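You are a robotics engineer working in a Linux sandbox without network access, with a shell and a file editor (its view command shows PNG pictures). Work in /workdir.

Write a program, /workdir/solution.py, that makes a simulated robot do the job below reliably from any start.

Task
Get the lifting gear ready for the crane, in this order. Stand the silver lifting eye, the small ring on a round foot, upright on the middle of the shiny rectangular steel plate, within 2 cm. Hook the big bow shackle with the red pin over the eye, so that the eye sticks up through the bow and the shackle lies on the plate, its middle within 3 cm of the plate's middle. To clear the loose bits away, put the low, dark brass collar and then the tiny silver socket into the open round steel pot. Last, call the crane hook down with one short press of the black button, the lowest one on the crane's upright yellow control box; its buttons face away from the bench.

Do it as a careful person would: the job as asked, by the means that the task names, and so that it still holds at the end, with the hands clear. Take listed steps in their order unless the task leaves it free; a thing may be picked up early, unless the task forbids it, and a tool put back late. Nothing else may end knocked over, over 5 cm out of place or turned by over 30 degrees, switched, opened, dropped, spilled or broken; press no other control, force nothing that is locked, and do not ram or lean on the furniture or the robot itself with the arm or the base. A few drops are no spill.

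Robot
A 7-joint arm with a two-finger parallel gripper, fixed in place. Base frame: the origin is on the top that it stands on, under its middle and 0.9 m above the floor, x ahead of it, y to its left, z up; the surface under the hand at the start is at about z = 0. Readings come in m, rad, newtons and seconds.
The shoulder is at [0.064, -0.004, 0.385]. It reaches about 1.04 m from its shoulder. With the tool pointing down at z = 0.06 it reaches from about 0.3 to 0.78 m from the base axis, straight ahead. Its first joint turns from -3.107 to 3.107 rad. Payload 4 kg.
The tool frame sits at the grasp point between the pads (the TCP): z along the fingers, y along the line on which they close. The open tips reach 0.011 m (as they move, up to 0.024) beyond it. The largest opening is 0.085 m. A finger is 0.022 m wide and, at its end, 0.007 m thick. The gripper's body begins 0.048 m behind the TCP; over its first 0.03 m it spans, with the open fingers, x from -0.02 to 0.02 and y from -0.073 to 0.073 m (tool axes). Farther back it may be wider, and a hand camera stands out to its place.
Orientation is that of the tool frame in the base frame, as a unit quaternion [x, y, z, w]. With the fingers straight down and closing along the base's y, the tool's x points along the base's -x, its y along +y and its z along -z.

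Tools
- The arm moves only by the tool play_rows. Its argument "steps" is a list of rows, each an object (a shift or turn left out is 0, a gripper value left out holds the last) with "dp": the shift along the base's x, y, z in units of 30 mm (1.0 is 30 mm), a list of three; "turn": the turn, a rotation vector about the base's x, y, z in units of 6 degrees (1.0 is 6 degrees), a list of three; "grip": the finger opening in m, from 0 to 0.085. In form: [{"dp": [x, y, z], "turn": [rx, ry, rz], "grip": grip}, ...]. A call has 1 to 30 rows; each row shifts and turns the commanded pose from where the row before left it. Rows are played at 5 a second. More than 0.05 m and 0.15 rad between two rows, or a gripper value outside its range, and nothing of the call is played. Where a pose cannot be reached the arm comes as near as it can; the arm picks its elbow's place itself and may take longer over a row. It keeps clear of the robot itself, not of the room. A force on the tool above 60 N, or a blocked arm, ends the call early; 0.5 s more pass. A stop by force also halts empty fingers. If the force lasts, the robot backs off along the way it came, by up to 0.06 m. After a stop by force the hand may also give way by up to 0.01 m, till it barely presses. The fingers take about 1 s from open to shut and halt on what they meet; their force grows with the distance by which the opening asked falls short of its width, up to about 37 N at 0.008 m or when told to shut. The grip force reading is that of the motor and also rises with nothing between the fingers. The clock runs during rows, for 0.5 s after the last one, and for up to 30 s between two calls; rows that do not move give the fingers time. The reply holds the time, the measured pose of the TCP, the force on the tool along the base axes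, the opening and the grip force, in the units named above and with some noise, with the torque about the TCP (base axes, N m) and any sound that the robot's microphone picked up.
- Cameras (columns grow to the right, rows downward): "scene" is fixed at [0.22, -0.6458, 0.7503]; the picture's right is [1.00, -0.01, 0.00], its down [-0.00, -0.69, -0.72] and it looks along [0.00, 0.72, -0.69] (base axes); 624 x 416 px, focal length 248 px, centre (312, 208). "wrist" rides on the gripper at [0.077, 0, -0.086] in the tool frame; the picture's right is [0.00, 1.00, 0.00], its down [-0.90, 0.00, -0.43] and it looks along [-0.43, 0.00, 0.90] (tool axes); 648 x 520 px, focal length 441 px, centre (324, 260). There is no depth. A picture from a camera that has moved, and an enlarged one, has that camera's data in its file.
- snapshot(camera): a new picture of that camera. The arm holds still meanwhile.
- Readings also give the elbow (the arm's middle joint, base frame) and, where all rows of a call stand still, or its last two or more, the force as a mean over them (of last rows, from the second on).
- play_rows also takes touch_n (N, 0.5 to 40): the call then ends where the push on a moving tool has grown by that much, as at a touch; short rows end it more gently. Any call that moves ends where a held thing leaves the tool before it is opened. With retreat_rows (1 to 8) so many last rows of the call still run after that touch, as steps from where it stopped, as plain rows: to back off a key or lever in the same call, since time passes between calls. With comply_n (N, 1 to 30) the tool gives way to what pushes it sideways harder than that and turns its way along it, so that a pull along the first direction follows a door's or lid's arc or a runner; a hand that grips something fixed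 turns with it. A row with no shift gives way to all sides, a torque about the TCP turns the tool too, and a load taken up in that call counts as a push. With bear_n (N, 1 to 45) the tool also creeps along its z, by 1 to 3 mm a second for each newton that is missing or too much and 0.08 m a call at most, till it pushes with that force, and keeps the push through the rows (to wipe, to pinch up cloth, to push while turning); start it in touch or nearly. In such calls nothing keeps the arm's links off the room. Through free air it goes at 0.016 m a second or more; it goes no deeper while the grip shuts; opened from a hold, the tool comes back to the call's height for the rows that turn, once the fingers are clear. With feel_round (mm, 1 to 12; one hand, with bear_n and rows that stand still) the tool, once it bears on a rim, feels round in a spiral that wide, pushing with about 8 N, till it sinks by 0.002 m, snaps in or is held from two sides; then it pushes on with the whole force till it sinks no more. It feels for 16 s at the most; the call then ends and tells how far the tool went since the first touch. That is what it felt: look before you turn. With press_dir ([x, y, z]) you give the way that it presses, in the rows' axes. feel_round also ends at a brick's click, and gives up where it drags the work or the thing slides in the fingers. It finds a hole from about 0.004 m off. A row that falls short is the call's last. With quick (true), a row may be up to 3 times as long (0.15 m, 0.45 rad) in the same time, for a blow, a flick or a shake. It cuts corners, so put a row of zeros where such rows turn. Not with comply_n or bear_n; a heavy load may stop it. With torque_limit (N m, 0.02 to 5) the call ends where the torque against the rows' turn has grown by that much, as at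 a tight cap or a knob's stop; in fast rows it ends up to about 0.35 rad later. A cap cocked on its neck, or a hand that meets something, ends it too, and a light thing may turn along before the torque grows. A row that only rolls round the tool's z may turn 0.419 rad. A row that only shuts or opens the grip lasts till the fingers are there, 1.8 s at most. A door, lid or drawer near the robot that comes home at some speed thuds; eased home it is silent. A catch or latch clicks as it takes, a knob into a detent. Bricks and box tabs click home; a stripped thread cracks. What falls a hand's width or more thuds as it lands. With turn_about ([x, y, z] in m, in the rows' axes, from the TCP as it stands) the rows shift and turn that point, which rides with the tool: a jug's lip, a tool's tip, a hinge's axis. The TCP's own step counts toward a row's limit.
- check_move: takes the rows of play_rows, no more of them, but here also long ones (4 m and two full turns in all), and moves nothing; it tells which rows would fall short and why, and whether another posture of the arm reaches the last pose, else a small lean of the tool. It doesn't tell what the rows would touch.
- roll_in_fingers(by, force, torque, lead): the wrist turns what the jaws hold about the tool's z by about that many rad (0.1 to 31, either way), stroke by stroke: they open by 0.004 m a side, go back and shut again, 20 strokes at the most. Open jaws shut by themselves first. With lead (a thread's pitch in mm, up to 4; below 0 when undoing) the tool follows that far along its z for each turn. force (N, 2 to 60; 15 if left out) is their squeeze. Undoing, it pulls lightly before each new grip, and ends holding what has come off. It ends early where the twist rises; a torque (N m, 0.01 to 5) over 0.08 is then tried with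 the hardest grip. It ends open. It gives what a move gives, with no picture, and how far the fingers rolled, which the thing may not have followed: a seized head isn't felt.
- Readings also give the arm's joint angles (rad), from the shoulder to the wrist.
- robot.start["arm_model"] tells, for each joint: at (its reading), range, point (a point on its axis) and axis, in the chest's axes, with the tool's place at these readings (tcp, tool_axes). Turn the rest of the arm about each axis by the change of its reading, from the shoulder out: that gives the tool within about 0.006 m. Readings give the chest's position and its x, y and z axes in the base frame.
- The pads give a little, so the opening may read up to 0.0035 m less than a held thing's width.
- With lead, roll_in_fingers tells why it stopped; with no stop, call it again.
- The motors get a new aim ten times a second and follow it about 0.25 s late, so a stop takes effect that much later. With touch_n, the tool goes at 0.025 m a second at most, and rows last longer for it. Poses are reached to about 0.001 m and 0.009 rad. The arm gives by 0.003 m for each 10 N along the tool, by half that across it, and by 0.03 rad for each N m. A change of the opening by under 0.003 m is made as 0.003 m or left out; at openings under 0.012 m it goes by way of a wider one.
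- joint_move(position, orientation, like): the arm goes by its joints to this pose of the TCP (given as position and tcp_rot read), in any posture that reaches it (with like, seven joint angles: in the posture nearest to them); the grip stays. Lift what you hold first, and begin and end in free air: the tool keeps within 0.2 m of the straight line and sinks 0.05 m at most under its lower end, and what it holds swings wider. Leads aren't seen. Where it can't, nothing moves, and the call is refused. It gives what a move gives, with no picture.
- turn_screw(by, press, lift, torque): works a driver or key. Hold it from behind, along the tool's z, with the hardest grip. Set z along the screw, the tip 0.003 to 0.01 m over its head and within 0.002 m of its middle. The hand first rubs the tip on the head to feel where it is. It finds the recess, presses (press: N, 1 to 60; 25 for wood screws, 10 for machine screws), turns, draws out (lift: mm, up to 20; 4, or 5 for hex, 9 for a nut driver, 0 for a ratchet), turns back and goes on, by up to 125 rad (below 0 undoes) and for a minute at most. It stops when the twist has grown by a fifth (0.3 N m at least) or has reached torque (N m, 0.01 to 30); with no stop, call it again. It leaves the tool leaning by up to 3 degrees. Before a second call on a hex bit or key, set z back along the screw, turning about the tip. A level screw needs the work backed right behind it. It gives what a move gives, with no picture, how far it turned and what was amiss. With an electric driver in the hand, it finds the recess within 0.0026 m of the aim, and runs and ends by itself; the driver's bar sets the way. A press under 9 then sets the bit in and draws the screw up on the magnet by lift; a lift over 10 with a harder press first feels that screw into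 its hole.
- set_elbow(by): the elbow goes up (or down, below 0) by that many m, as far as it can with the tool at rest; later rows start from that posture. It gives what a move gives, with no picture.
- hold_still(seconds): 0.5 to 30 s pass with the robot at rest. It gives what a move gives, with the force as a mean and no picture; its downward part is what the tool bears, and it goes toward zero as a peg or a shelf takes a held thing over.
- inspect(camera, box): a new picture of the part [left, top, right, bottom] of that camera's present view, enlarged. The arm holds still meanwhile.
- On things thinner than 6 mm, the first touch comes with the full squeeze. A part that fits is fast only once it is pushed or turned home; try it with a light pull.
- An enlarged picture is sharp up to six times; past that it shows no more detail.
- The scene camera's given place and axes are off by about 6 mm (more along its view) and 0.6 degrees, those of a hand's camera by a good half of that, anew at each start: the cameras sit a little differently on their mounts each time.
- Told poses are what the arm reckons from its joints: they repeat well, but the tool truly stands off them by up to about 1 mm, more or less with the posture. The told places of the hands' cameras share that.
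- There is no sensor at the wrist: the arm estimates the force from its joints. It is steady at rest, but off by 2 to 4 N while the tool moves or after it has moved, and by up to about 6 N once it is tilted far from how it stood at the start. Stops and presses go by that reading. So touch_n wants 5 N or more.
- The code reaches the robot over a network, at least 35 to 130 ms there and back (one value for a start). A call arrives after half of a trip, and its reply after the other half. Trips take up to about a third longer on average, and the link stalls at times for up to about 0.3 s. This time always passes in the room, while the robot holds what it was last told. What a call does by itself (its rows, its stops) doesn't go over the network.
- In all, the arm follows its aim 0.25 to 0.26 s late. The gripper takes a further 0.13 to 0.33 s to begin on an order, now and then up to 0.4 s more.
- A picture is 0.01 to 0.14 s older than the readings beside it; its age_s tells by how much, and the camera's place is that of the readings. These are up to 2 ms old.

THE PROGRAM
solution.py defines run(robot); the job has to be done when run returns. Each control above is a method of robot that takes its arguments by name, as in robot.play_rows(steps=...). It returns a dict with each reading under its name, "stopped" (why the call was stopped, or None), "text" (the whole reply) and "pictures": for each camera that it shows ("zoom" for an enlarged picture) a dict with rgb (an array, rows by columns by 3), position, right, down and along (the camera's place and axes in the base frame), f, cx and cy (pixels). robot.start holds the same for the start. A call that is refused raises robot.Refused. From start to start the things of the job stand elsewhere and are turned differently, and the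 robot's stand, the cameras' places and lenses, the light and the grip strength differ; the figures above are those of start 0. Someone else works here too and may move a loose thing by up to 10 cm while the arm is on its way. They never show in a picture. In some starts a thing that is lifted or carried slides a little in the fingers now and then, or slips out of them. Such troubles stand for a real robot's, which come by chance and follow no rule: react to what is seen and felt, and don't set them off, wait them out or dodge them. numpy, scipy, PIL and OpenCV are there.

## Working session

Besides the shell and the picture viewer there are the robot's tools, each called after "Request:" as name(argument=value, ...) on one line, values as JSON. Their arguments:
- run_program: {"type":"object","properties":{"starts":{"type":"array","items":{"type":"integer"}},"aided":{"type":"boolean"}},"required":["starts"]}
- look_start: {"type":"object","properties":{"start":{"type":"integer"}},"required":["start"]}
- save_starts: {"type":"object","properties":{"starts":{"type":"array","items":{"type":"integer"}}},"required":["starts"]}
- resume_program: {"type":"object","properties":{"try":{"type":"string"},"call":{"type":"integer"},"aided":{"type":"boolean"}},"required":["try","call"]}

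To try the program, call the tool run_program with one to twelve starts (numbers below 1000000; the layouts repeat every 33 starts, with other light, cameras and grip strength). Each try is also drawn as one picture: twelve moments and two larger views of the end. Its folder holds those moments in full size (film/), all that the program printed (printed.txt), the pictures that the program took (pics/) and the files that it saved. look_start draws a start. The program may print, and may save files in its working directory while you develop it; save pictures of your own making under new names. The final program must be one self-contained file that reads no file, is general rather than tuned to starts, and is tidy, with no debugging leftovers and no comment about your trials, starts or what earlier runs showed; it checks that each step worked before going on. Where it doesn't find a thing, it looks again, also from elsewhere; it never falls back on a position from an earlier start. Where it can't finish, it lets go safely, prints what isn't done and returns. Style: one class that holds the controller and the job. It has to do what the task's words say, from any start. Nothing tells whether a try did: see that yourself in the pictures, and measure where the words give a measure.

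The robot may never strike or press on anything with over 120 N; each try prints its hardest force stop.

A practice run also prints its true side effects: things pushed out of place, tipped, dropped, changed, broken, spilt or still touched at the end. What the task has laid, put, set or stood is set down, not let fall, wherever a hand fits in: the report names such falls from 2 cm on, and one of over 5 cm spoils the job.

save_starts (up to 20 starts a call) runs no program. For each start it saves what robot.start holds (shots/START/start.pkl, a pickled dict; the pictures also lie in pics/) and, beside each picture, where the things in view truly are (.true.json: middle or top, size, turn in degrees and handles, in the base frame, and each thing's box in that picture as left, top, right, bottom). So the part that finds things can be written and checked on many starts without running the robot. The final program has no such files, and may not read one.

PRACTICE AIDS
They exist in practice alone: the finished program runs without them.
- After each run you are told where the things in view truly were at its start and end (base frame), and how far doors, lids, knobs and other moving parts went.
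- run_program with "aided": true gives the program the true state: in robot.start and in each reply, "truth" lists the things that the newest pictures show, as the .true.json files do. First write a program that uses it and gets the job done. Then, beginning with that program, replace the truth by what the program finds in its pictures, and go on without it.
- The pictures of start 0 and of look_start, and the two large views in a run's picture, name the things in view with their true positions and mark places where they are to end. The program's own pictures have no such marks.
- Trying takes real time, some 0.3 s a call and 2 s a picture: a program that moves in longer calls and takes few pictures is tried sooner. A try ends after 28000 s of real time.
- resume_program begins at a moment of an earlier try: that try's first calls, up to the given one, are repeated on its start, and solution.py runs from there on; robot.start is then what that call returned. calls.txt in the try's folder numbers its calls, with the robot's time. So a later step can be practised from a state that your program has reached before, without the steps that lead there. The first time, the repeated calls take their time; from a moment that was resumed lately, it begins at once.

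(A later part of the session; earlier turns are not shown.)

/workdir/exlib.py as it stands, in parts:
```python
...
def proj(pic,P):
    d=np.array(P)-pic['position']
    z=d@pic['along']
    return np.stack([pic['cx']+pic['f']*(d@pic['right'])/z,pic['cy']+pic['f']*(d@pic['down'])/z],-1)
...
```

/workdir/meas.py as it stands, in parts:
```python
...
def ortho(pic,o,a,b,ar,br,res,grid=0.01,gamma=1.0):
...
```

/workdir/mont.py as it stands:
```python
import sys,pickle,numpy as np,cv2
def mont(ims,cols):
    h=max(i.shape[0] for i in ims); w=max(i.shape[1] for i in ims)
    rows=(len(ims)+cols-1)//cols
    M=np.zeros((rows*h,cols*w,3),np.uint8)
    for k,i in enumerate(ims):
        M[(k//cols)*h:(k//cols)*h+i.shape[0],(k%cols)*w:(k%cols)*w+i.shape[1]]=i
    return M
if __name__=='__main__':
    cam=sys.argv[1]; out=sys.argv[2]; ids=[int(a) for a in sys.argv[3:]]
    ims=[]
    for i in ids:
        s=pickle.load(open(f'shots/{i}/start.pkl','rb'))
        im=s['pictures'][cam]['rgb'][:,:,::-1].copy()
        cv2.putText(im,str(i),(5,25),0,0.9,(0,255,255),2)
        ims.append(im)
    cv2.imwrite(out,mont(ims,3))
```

Request:
run_program(starts=[9,27,16,21,11,32,5,13], aided=true)

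```text
start 9: the program ran to its end; ended at 4 s after 7 calls; force stops 0; side effects: none; picture: runs/008_start9/film.png
truly, at the start (base frame, m): lifting eye middle [0.519, -0.113, 0.031], turned -163.0 degrees; jig plate middle [0.19, -0.201, 0.01], turned 88.0 degrees; big bow shackle middle [0.372, -0.038, 0.014], turned -90.0 degrees; brass collar middle [0.596, 0.081, 0.01], turned 108.0 degrees; oil pot middle [0.693, -0.223, 0.04], turned -142.0 degrees; socket middle [0.815, -0.264, 0.014], turned 20.0 degrees; crane hoist down button middle [0.558, -0.494, 0.16], slid to -0.0 (shut 0.0, open 0.005); dot marker mark button middle [0.745, 0.005, 0.059], slid to -0.0 (shut 0.0, open 0.005); micrometer middle [0.498, 0.177, 0.008], turned -3.0 degrees; dot marker stylus middle [0.83, 0.07, 0.174], slid to 0.0 (shut 0.0, open 0.058)
truly, at the end (base frame, m): lifting eye middle [0.519, -0.113, 0.031], turned -163.0 degrees; jig plate middle [0.19, -0.201, 0.01], turned 88.0 degrees; big bow shackle middle [0.372, -0.038, 0.014], turned -90.0 degrees; brass collar middle [0.596, 0.081, 0.01], turned 108.0 degrees; oil pot middle [0.693, -0.223, 0.04], turned -142.0 degrees; socket middle [0.815, -0.264, 0.014], turned 20.0 degrees; crane hoist down button middle [0.558, -0.494, 0.16], slid to -0.0 (shut 0.0, open 0.005)
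truly, parts that move: crane hoist down button slides from 0 (shut) to 5 (open) mm: -0 at the start, -0 to -0 on the way, -0 at the end; dot marker mark button slides from 0 (shut) to 5 (open) mm: -0 at the start, -0 to -0 on the way, -0 at the end; dot marker stylus slides from 0 (shut) to 58 (open) mm: 0 at the start, 0 to 0 on the way, 0 at the end
[] [ 0.558 -0.494  0.   ]

start 27: the program ran to its end; ended at 3 s after 7 calls; force stops 0; side effects: none; picture: runs/008_start27/film.png
truly, at the start (base frame, m): lifting eye middle [0.559, 0.15, 0.031], turned 90.0 degrees; jig plate middle [0.308, -0.118, 0.01], turned 170.0 degrees; big bow shackle middle [0.408, 0.125, 0.014], turned -90.0 degrees; brass collar middle [0.599, 0.014, 0.01], turned -26.0 degrees; oil pot middle [0.884, -0.146, 0.04], turned 80.0 degrees; socket middle [0.742, -0.186, 0.014], turned 150.0 degrees; crane hoist down button middle [0.458, -0.294, 0.16], slid to -0.0 (shut 0.0, open 0.005); crane emergency stop middle [0.458, -0.32, 0.31], slid to 0.0 (shut 0.0, open 0.012); crane hoist up button middle [0.458, -0.294, 0.23], slid to -0.0 (shut 0.0, open 0.005)
truly, at the end (base frame, m): lifting eye middle [0.559, 0.15, 0.031], turned 90.0 degrees; jig plate middle [0.308, -0.118, 0.01], turned 170.0 degrees; big bow shackle middle [0.408, 0.125, 0.014], turned -90.0 degrees; brass collar middle [0.599, 0.014, 0.01], turned -26.0 degrees; oil pot middle [0.884, -0.146, 0.04], turned 80.0 degrees; socket middle [0.742, -0.186, 0.014], turned 150.0 degrees; crane hoist down button middle [0.458, -0.294, 0.16], slid to -0.0 (shut 0.0, open 0.005); crane emergency stop middle [0.458, -0.32, 0.31], slid to 0.0 (shut 0.0, open 0.012); crane hoist up button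 middle [0.458, -0.294, 0.23], slid to -0.0 (shut 0.0, open 0.005)
truly, parts that move: crane hoist down button slides from 0 (shut) to 5 (open) mm: -0 at the start, -0 to -0 on the way, -0 at the end; crane emergency stop slides from 0 (shut) to 12 (open) mm: 0 at the start, 0 to 0 on the way, 0 at the end; crane hoist up button slides from 0 (shut) to 5 (open) mm: -0 at the start, -0 to -0 on the way, -0 at the end
[] [ 0.458 -0.294  0.   ]

start 16: the program ran to its end; ended at 3 s after 7 calls; force stops 0; side effects: none; picture: runs/008_start16/film.png
truly, at the start (base frame, m): lifting eye middle [0.494, -0.041, 0.031], turned -68.0 degrees; jig plate middle [0.383, -0.259, 0.01], turned -60.0 degrees; big bow shackle middle [0.329, -0.009, 0.014], turned -135.0 degrees; brass collar middle [0.472, -0.58, 0.01], turned -152.0 degrees; oil pot middle [0.718, -0.495, 0.04], turned 102.0 degrees; socket middle [0.605, -0.408, 0.014], turned -87.0 degrees; crane hoist down button middle [0.187, -0.531, 0.16], slid to -0.0 (shut 0.0, open 0.005); dot marker stylus middle [0.778, -0.325, 0.174], slid to 0.0 (shut 0.0, open 0.058); dot marker mark button middle [0.672, -0.311, 0.059], slid to -0.0 (shut 0.0, open 0.005); micrometer middle [0.6, -0.113, 0.008], turned -48.0 degrees; crane hoist up button middle [0.187, -0.531, 0.23], slid to -0.0 (shut 0.0, open 0.005); crane emergency stop middle [0.169, -0.55, 0.31], slid to 0.0 (shut 0.0, open 0.012)
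truly, at the end (base frame, m): lifting eye middle [0.494, -0.041, 0.031], turned -68.0 degrees; jig plate middle [0.383, -0.259, 0.01], turned -60.0 degrees; big bow shackle middle [0.329, -0.009, 0.014], turned -135.0 degrees; brass collar middle [0.472, -0.58, 0.01], turned -152.0 degrees; oil pot middle [0.718, -0.495, 0.04], turned 102.0 degrees; socket middle [0.605, -0.408, 0.014], turned -87.0 degrees; crane hoist down button middle [0.187, -0.531, 0.16], slid to -0.0 (shut 0.0, open 0.005)
truly, parts that move: crane hoist down button slides from 0 (shut) to 5 (open) mm: -0 at the start, -0 to -0 on the way, -0 at the end; dot marker stylus slides from 0 (shut) to 58 (open) mm: 0 at the start, 0 to 0 on the way, 0 at the end; dot marker mark button slides from 0 (shut) to 5 (open) mm: -0 at the start, -0 to -0 on the way, -0 at the end; crane hoist up button slides from 0 (shut) to 5 (open) mm: -0 at the start, -0 to -0 on the way, -0 at the end; crane emergency stop slides from 0 (shut) to 12 (open) mm: 0 at the start, 0 to 0 on the way, 0 at the end
[] [ 0.187 -0.531  0.   ]

start 21: the program ran to its end; ended at 2 s after 7 calls; force stops 0; side effects: none; picture: runs/008_start21/film.png
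truly, at the start (base frame, m): lifting eye middle [0.554, -0.003, 0.031], turned 163.0 degrees; jig plate middle [0.427, -0.263, 0.01], turned 103.0 degrees; big bow shackle middle [0.422, 0.192, 0.014], turned -90.0 degrees; brass collar middle [0.553, -0.091, 0.01], turned 8.0 degrees; oil pot middle [0.598, -0.28, 0.04], turned -170.0 degrees; socket middle [0.887, -0.246, 0.014], turned -66.0 degrees; crane hoist down button middle [0.558, -0.444, 0.16], slid to -0.0 (shut 0.0, open 0.005); crane hoist up button middle [0.558, -0.444, 0.23], slid to -0.0 (shut 0.0, open 0.005)
truly, at the end (base frame, m): lifting eye middle [0.554, -0.003, 0.031], turned 163.0 degrees; jig plate middle [0.427, -0.263, 0.01], turned 103.0 degrees; big bow shackle middle [0.422, 0.192, 0.014], turned -90.0 degrees; brass collar middle [0.553, -0.091, 0.01], turned 8.0 degrees; oil pot middle [0.598, -0.28, 0.04], turned -170.0 degrees; socket middle [0.887, -0.246, 0.014], turned -66.0 degrees; crane emergency stop middle [0.558, -0.47, 0.31], slid to 0.0 (shut 0.0, open 0.012)
truly, parts that move: crane hoist down button slides from 0 (shut) to 5 (open) mm: -0 at the start, -0 to -0 on the way, -0 at the end; crane hoist up button slides from 0 (shut) to 5 (open) mm: -0 at the start, -0 to -0 on the way, -0 at the end; crane emergency stop slides from 0 (shut) to 12 (open) mm: 0 at the start, 0 to 0 on the way, 0 at the end
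[] [ 0.558 -0.444  0.   ]

start 11: the program ran to its end; ended at 3 s after 8 calls; force stops 0; side effects: none; picture: runs/008_start11/film.png
truly, at the start (base frame, m): lifting eye middle [0.381, 0.452, 0.031], turned 4.0 degrees; jig plate middle [0.504, 0.252, 0.01], turned -114.0 degrees; big bow shackle middle [0.261, 0.129, 0.014], turned -45.0 degrees; brass collar middle [0.344, 0.289, 0.01], turned -71.0 degrees; oil pot middle [0.638, 0.526, 0.04], turned -164.0 degrees; socket middle [0.558, 0.124, 0.014], turned 82.0 degrees; crane emergency stop middle [0.762, 0.098, 0.31], slid to 0.0 (shut 0.0, open 0.012)
truly, at the end (base frame, m): lifting eye middle [0.381, 0.452, 0.031], turned 4.0 degrees; jig plate middle [0.504, 0.252, 0.01], turned -114.0 degrees; big bow shackle middle [0.261, 0.129, 0.014], turned -45.0 degrees; brass collar middle [0.344, 0.289, 0.01], turned -71.0 degrees; oil pot middle [0.638, 0.526, 0.04], turned -164.0 degrees; socket middle [0.558, 0.124, 0.014], turned 82.0 degrees
truly, parts that move: crane emergency stop slides from 0 (shut) to 12 (open) mm: 0 at the start, 0 to 0 on the way, 0 at the end; crane hoist down button slides from 0 (shut) to 5 (open) mm: -0 at the start, -0 to -0 on the way, -0 at the end
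[] [0.74361522 0.11638478 0.        ]

start 32: the program ran to its end; ended at 3 s after 8 calls; force stops 0; side effects: none; picture: runs/008_start32/film.png
truly, at the start (base frame, m): lifting eye middle [0.067, 0.415, 0.031], turned -55.0 degrees; jig plate middle [0.295, 0.321, 0.01], turned -46.0 degrees; big bow shackle middle [0.024, 0.267, 0.014], turned 0.0 degrees; brass collar middle [0.075, 0.53, 0.01], turned 164.0 degrees; oil pot middle [0.232, 0.757, 0.04], turned 173.0 degrees; socket middle [0.387, 0.639, 0.014], turned -4.0 degrees; crane emergency stop middle [0.519, 0.558, 0.31], slid to 0.0 (shut 0.0, open 0.012)
truly, at the end (base frame, m): lifting eye middle [0.067, 0.415, 0.031], turned -55.0 degrees; jig plate middle [0.295, 0.321, 0.01], turned -46.0 degrees; brass collar middle [0.075, 0.53, 0.01], turned 164.0 degrees; oil pot middle [0.232, 0.757, 0.04], turned 173.0 degrees; socket middle [0.387, 0.639, 0.014], turned -4.0 degrees; crane emergency stop middle [0.519, 0.558, 0.31], slid to 0.0 (shut 0.0, open 0.012); crane hook middle [0.43, 0.451, 0.871], turned to 0.0 degrees (shut 0.0, open 360.0)
truly, parts that move: crane emergency stop slides from 0 (shut) to 12 (open) mm: 0 at the start, 0 to 0 on the way, 0 at the end; crane hook turns from 0 (shut) to 360 (open) degrees: 0 at the start, 0 to 0 on the way, 0 at the end; crane hoist down button slides from 0 (shut) to 5 (open) mm: -0 at the start, -0 to -0 on the way, -0 at the end; crane hoist up button slides from 0 (shut) to 5 (open) mm: -0 at the start, -0 to -0 on the way, -0 at the end
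[{'name': 'crane hook', 'centre': [0.43, 0.451, 0.871], 'moves': 'turns', 'axis': [0.0, 0.0, 1.0], 'pivot': [0.43, 0.423, 1.135], 'now': 0.0, 'shut_open': [0.0, 360.0]}] [0.493 0.558 0.   ]

start 5: the program ran to its end; ended at 2 s after 8 calls; force stops 0; side effects: crane swivel is still touched; picture: runs/008_start5/film.png
truly, at the start (base frame, m): lifting eye middle [0.543, 0.15, 0.031], turned 90.0 degrees; jig plate middle [0.333, -0.101, 0.01], turned 129.0 degrees; big bow shackle middle [0.271, 0.111, 0.014], turned -90.0 degrees; brass collar middle [0.607, 0.114, 0.01], turned 113.0 degrees; oil pot middle [0.872, -0.164, 0.04], turned 175.0 degrees; socket middle [0.566, 0.045, 0.014], turned -90.0 degrees; crane hoist down button middle [0.458, -0.294, 0.16], slid to -0.0 (shut 0.0, open 0.005); crane emergency stop middle [0.458, -0.32, 0.31], slid to 0.0 (shut 0.0, open 0.012); crane hoist up button middle [0.458, -0.294, 0.23], slid to -0.0 (shut 0.0, open 0.005)
truly, at the end (base frame, m): lifting eye middle [0.543, 0.15, 0.031], turned 90.0 degrees; jig plate middle [0.333, -0.101, 0.01], turned 129.0 degrees; big bow shackle middle [0.271, 0.111, 0.014], turned -90.0 degrees; brass collar middle [0.607, 0.114, 0.01], turned 113.0 degrees; oil pot middle [0.872, -0.164, 0.04], turned 175.0 degrees; socket middle [0.566, 0.045, 0.014], turned -90.0 degrees; crane hoist down button middle [0.458, -0.294, 0.16], slid to -0.0 (shut 0.0, open 0.005); crane emergency stop middle [0.458, -0.32, 0.31], slid to 0.0 (shut 0.0, open 0.012); crane hoist up button middle [0.458, -0.294, 0.23], slid to -0.0 (shut 0.0, open 0.005)
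truly, parts that move: crane hoist down button slides from 0 (shut) to 5 (open) mm: -0 at the start, -0 to -0 on the way, -0 at the end; crane emergency stop slides from 0 (shut) to 12 (open) mm: 0 at the start, 0 to 0 on the way, 0 at the end; crane hoist up button slides from 0 (shut) to 5 (open) mm: -0 at the start, -0 to -0 on the way, -0 at the end
STOPPED stopped in row 4: the arm was blocked; the commanded pose is now the measured one
[] [ 0.458 -0.294  0.   ]

start 13: the program ran to its end; ended at 4 s after 8 calls; force stops 0; side effects: none; picture: runs/008_start13/film.png
truly, at the start (base frame, m): lifting eye middle [0.366, -0.176, 0.031], turned 52.0 degrees; jig plate middle [0.231, -0.27, 0.01], turned 52.0 degrees; big bow shackle middle [0.362, -0.021, 0.014], turned -135.0 degrees; brass collar middle [0.424, -0.198, 0.01], turned 39.0 degrees; oil pot middle [0.696, -0.578, 0.04], turned -56.0 degrees; socket middle [0.542, -0.522, 0.014], turned -44.0 degrees; crane hoist down button middle [0.187, -0.531, 0.16], slid to -0.0 (shut 0.0, open 0.005)
truly, at the end (base frame, m): lifting eye middle [0.366, -0.176, 0.031], turned 52.0 degrees; jig plate middle [0.231, -0.27, 0.01], turned 52.0 degrees; big bow shackle middle [0.362, -0.021, 0.014], turned -135.0 degrees; brass collar middle [0.424, -0.198, 0.01], turned 39.0 degrees; oil pot middle [0.696, -0.578, 0.04], turned -56.0 degrees; socket middle [0.542, -0.522, 0.014], turned -44.0 degrees; crane emergency stop middle [0.168, -0.55, 0.31], slid to 0.0 (shut 0.0, open 0.012)
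truly, parts that move: crane hoist down button slides from 0 (shut) to 5 (open) mm: -0 at the start, -0 to -0 on the way, -0 at the end; crane emergency stop slides from 0 (shut) to 12 (open) mm: 0 at the start, 0 to 0 on the way, 0 at the end
[] [ 0.187 -0.531  0.   ]
```

```bash
cd /workdir && cat > m2.py <<'EOF'
from meas import *
def L(i): return {l['tag']:l for l in pickle.load(open(f'runs/008_start{i}/log.pkl','rb'))}
ims=[]
Z=np.array([0,0,1.])
l=L(9)['box']; o,u,v=l['bench']; ims.append(ortho(l['pic'],o-0.04*u,-v,-Z,(-0.15,0.15),(-0.42,0.03),0.0006,0.02))
l=L(5)['box']; o,u,v=l['bench']; ims.append(ortho(l['pic'],o+0.006*v,u,-Z,(-0.15,0.15),(-0.42,0.03),0.0006,0.02))
l=L(27)['box']; o,u,v=l['bench']; ims.append(ortho(l['pic'],o+0.006*v,u,-Z,(-0.15,0.15),(-0.42,0.03),0.0006,0.02))
l=L(13)['box']; o,u,v=l['bench']; ims.append(ortho(l['pic'],o+0.07*v,-u,-Z,(-0.15,0.15),(-0.42,0.03),0.0006,0.02))
l=L(32)['hook']; o,u,v=l['bench']; ims.append(ortho(l['pic'],o-0.134*u,-v,-Z,(-0.3,0.2),(-1.2,-0.45),0.001,0.05))
l=L(9)['marker']; o,u,v=l['bench']; ims.append(ortho(l['pic'],o+0.27*u,-v,-Z,(-0.9,-0.4),(-0.5,0.25),0.001,0.05))
l=L(16)['marker']; o,u,v=l['bench']; ims.append(ortho(l['pic'],o+0.05*Z,u,-v,(0.0,0.5),(-1.1,-0.35),0.001,0.05))
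l=L(21)['base'];  ims.append(ortho(l['pic'],0.07*Z,[1,0,0],[0,-1,0],(-0.25,0.25),(-0.35,0.35),0.001,0.05))
cv2.imwrite('view/m.png',mont(ims,4))
EOF
python3 m2.py
```

```text
(no output)
```

View /workdir/view/m.png

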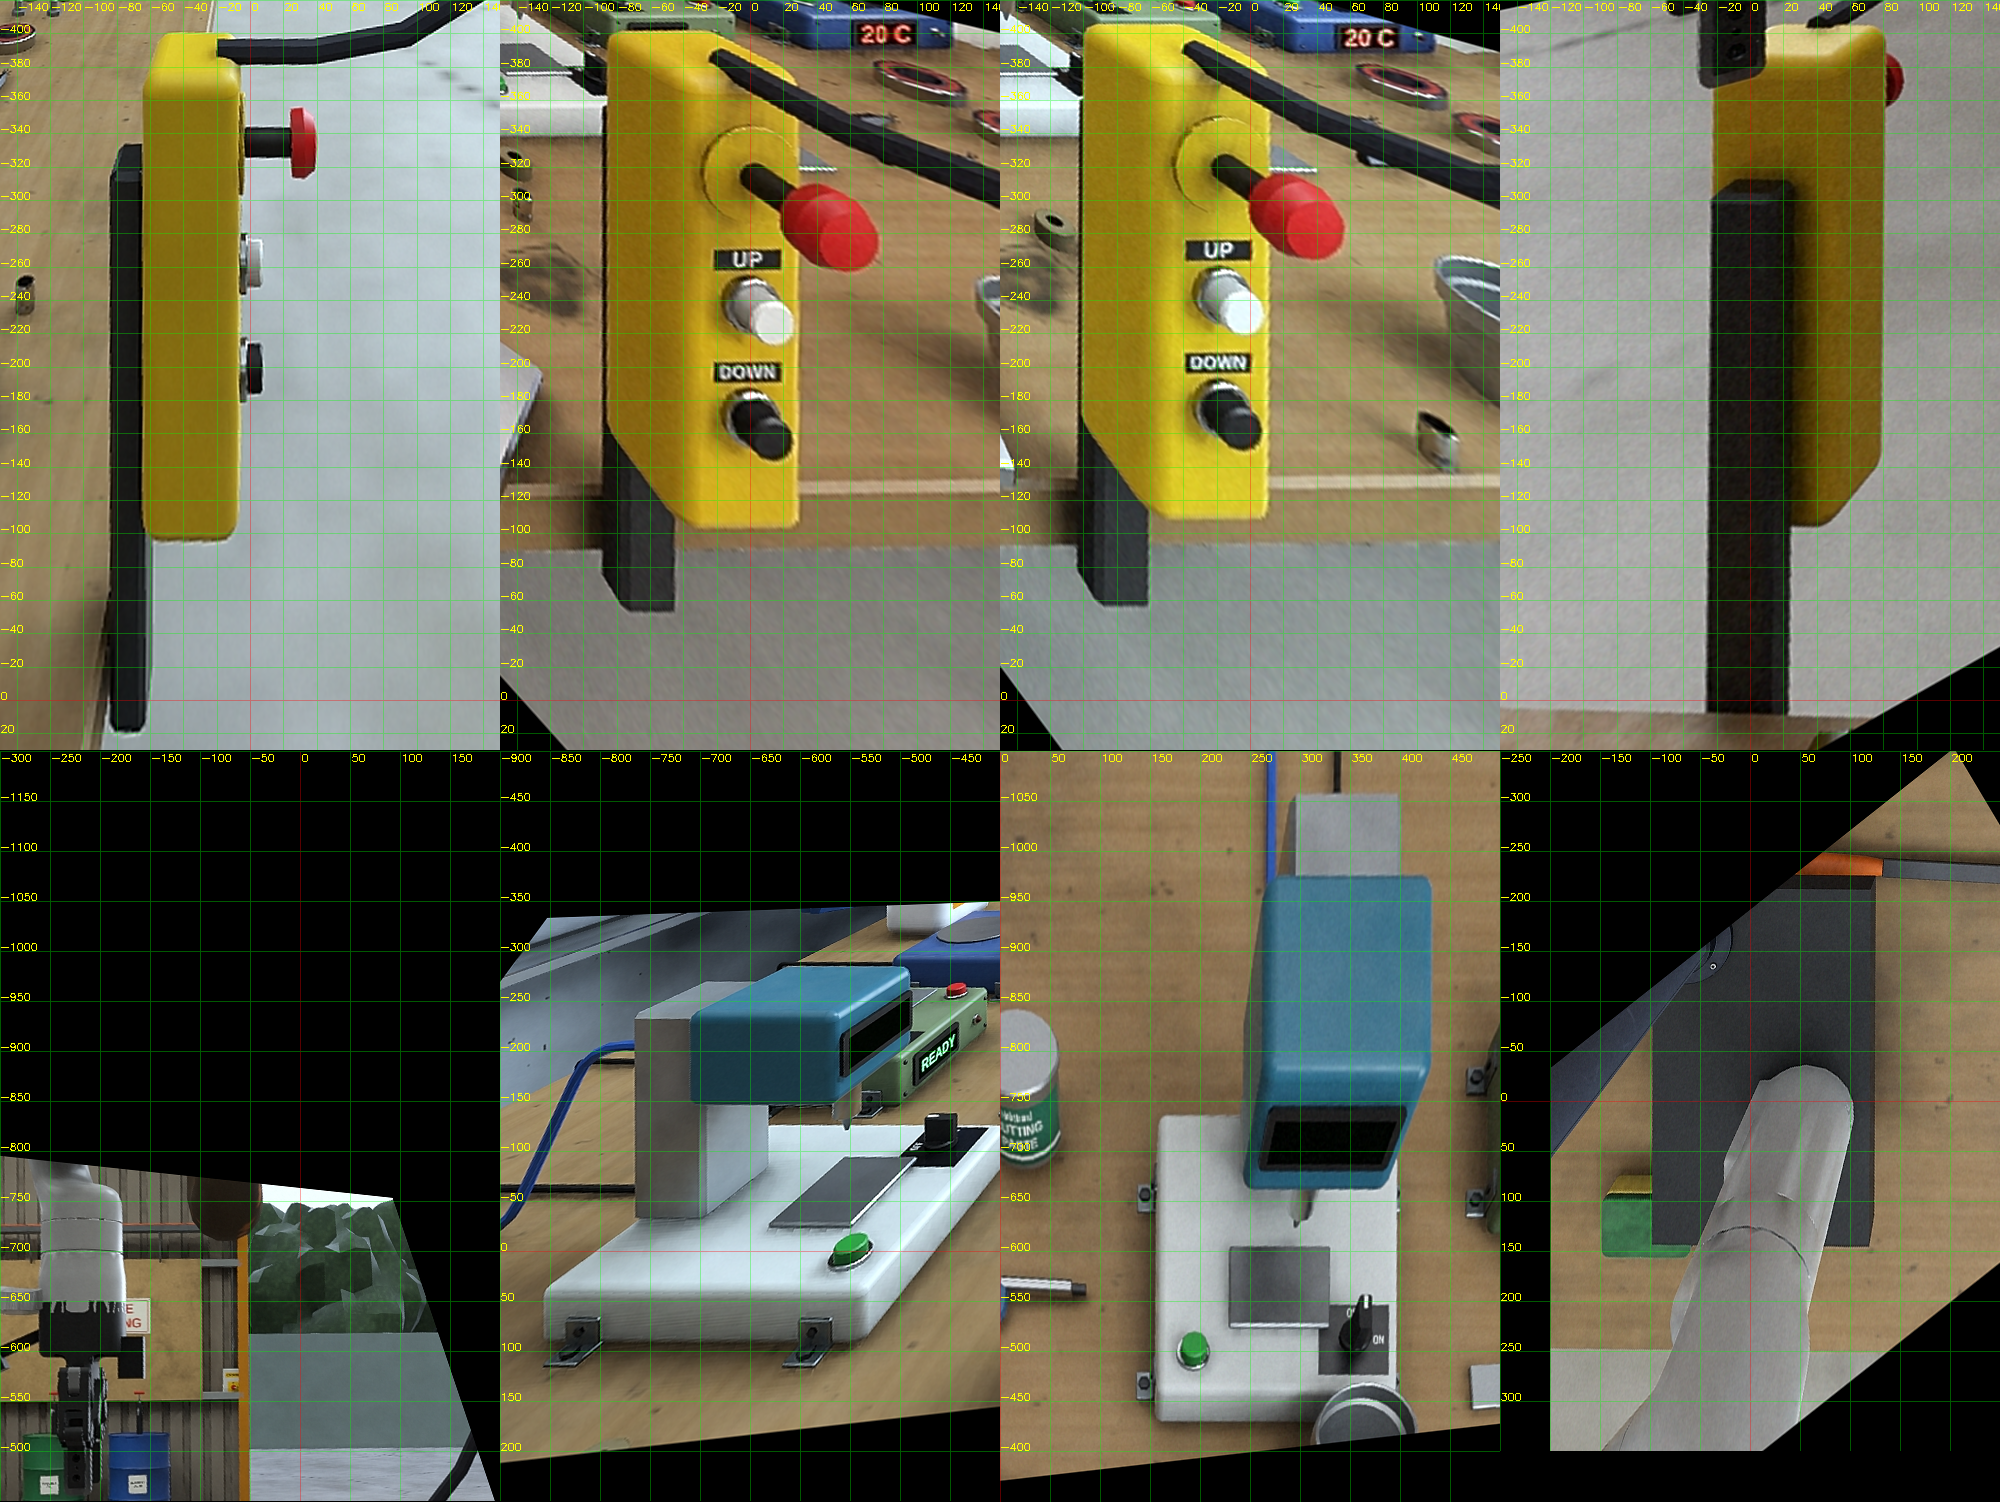

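```bash
cd /workdir && cat > m3.py <<'EOF'
from meas import *
import sys
def L(i): return {l['tag']:l for l in pickle.load(open(f'runs/008_start{i}/log.pkl','rb'))}
def wire(im,pic,lo,hi,col=(0,255,0)):
    import itertools
    C=np.array(list(itertools.product(*zip(lo,hi)))); uv=proj(pic,C)
    for i in range(8):
        for j in range(i):
            if (C[i]!=C[j]).sum()==1: cv2.line(im,tuple(np.int32(uv[i])),tuple(np.int32(uv[j])),col,1)
ims=[]
for i in [16,21,11,32,13,5]:
    pic=L(i)['base']['pic']; im=(255*(pic['rgb'][:,:,::-1]/255.)**0.6).astype(np.uint8).copy()
    wire(im,pic,(-0.095,-0.125,0.07),(0.125,0.22,0.10)); wire(im,pic,(-0.09,0.12,0.1),(-0.03,0.18,0.8),(0,0,255)); ims.append(im)
cv2.imwrite('view/m.png',mont(ims,3))
EOF
python3 m3.py
```

```text
(no output)
```

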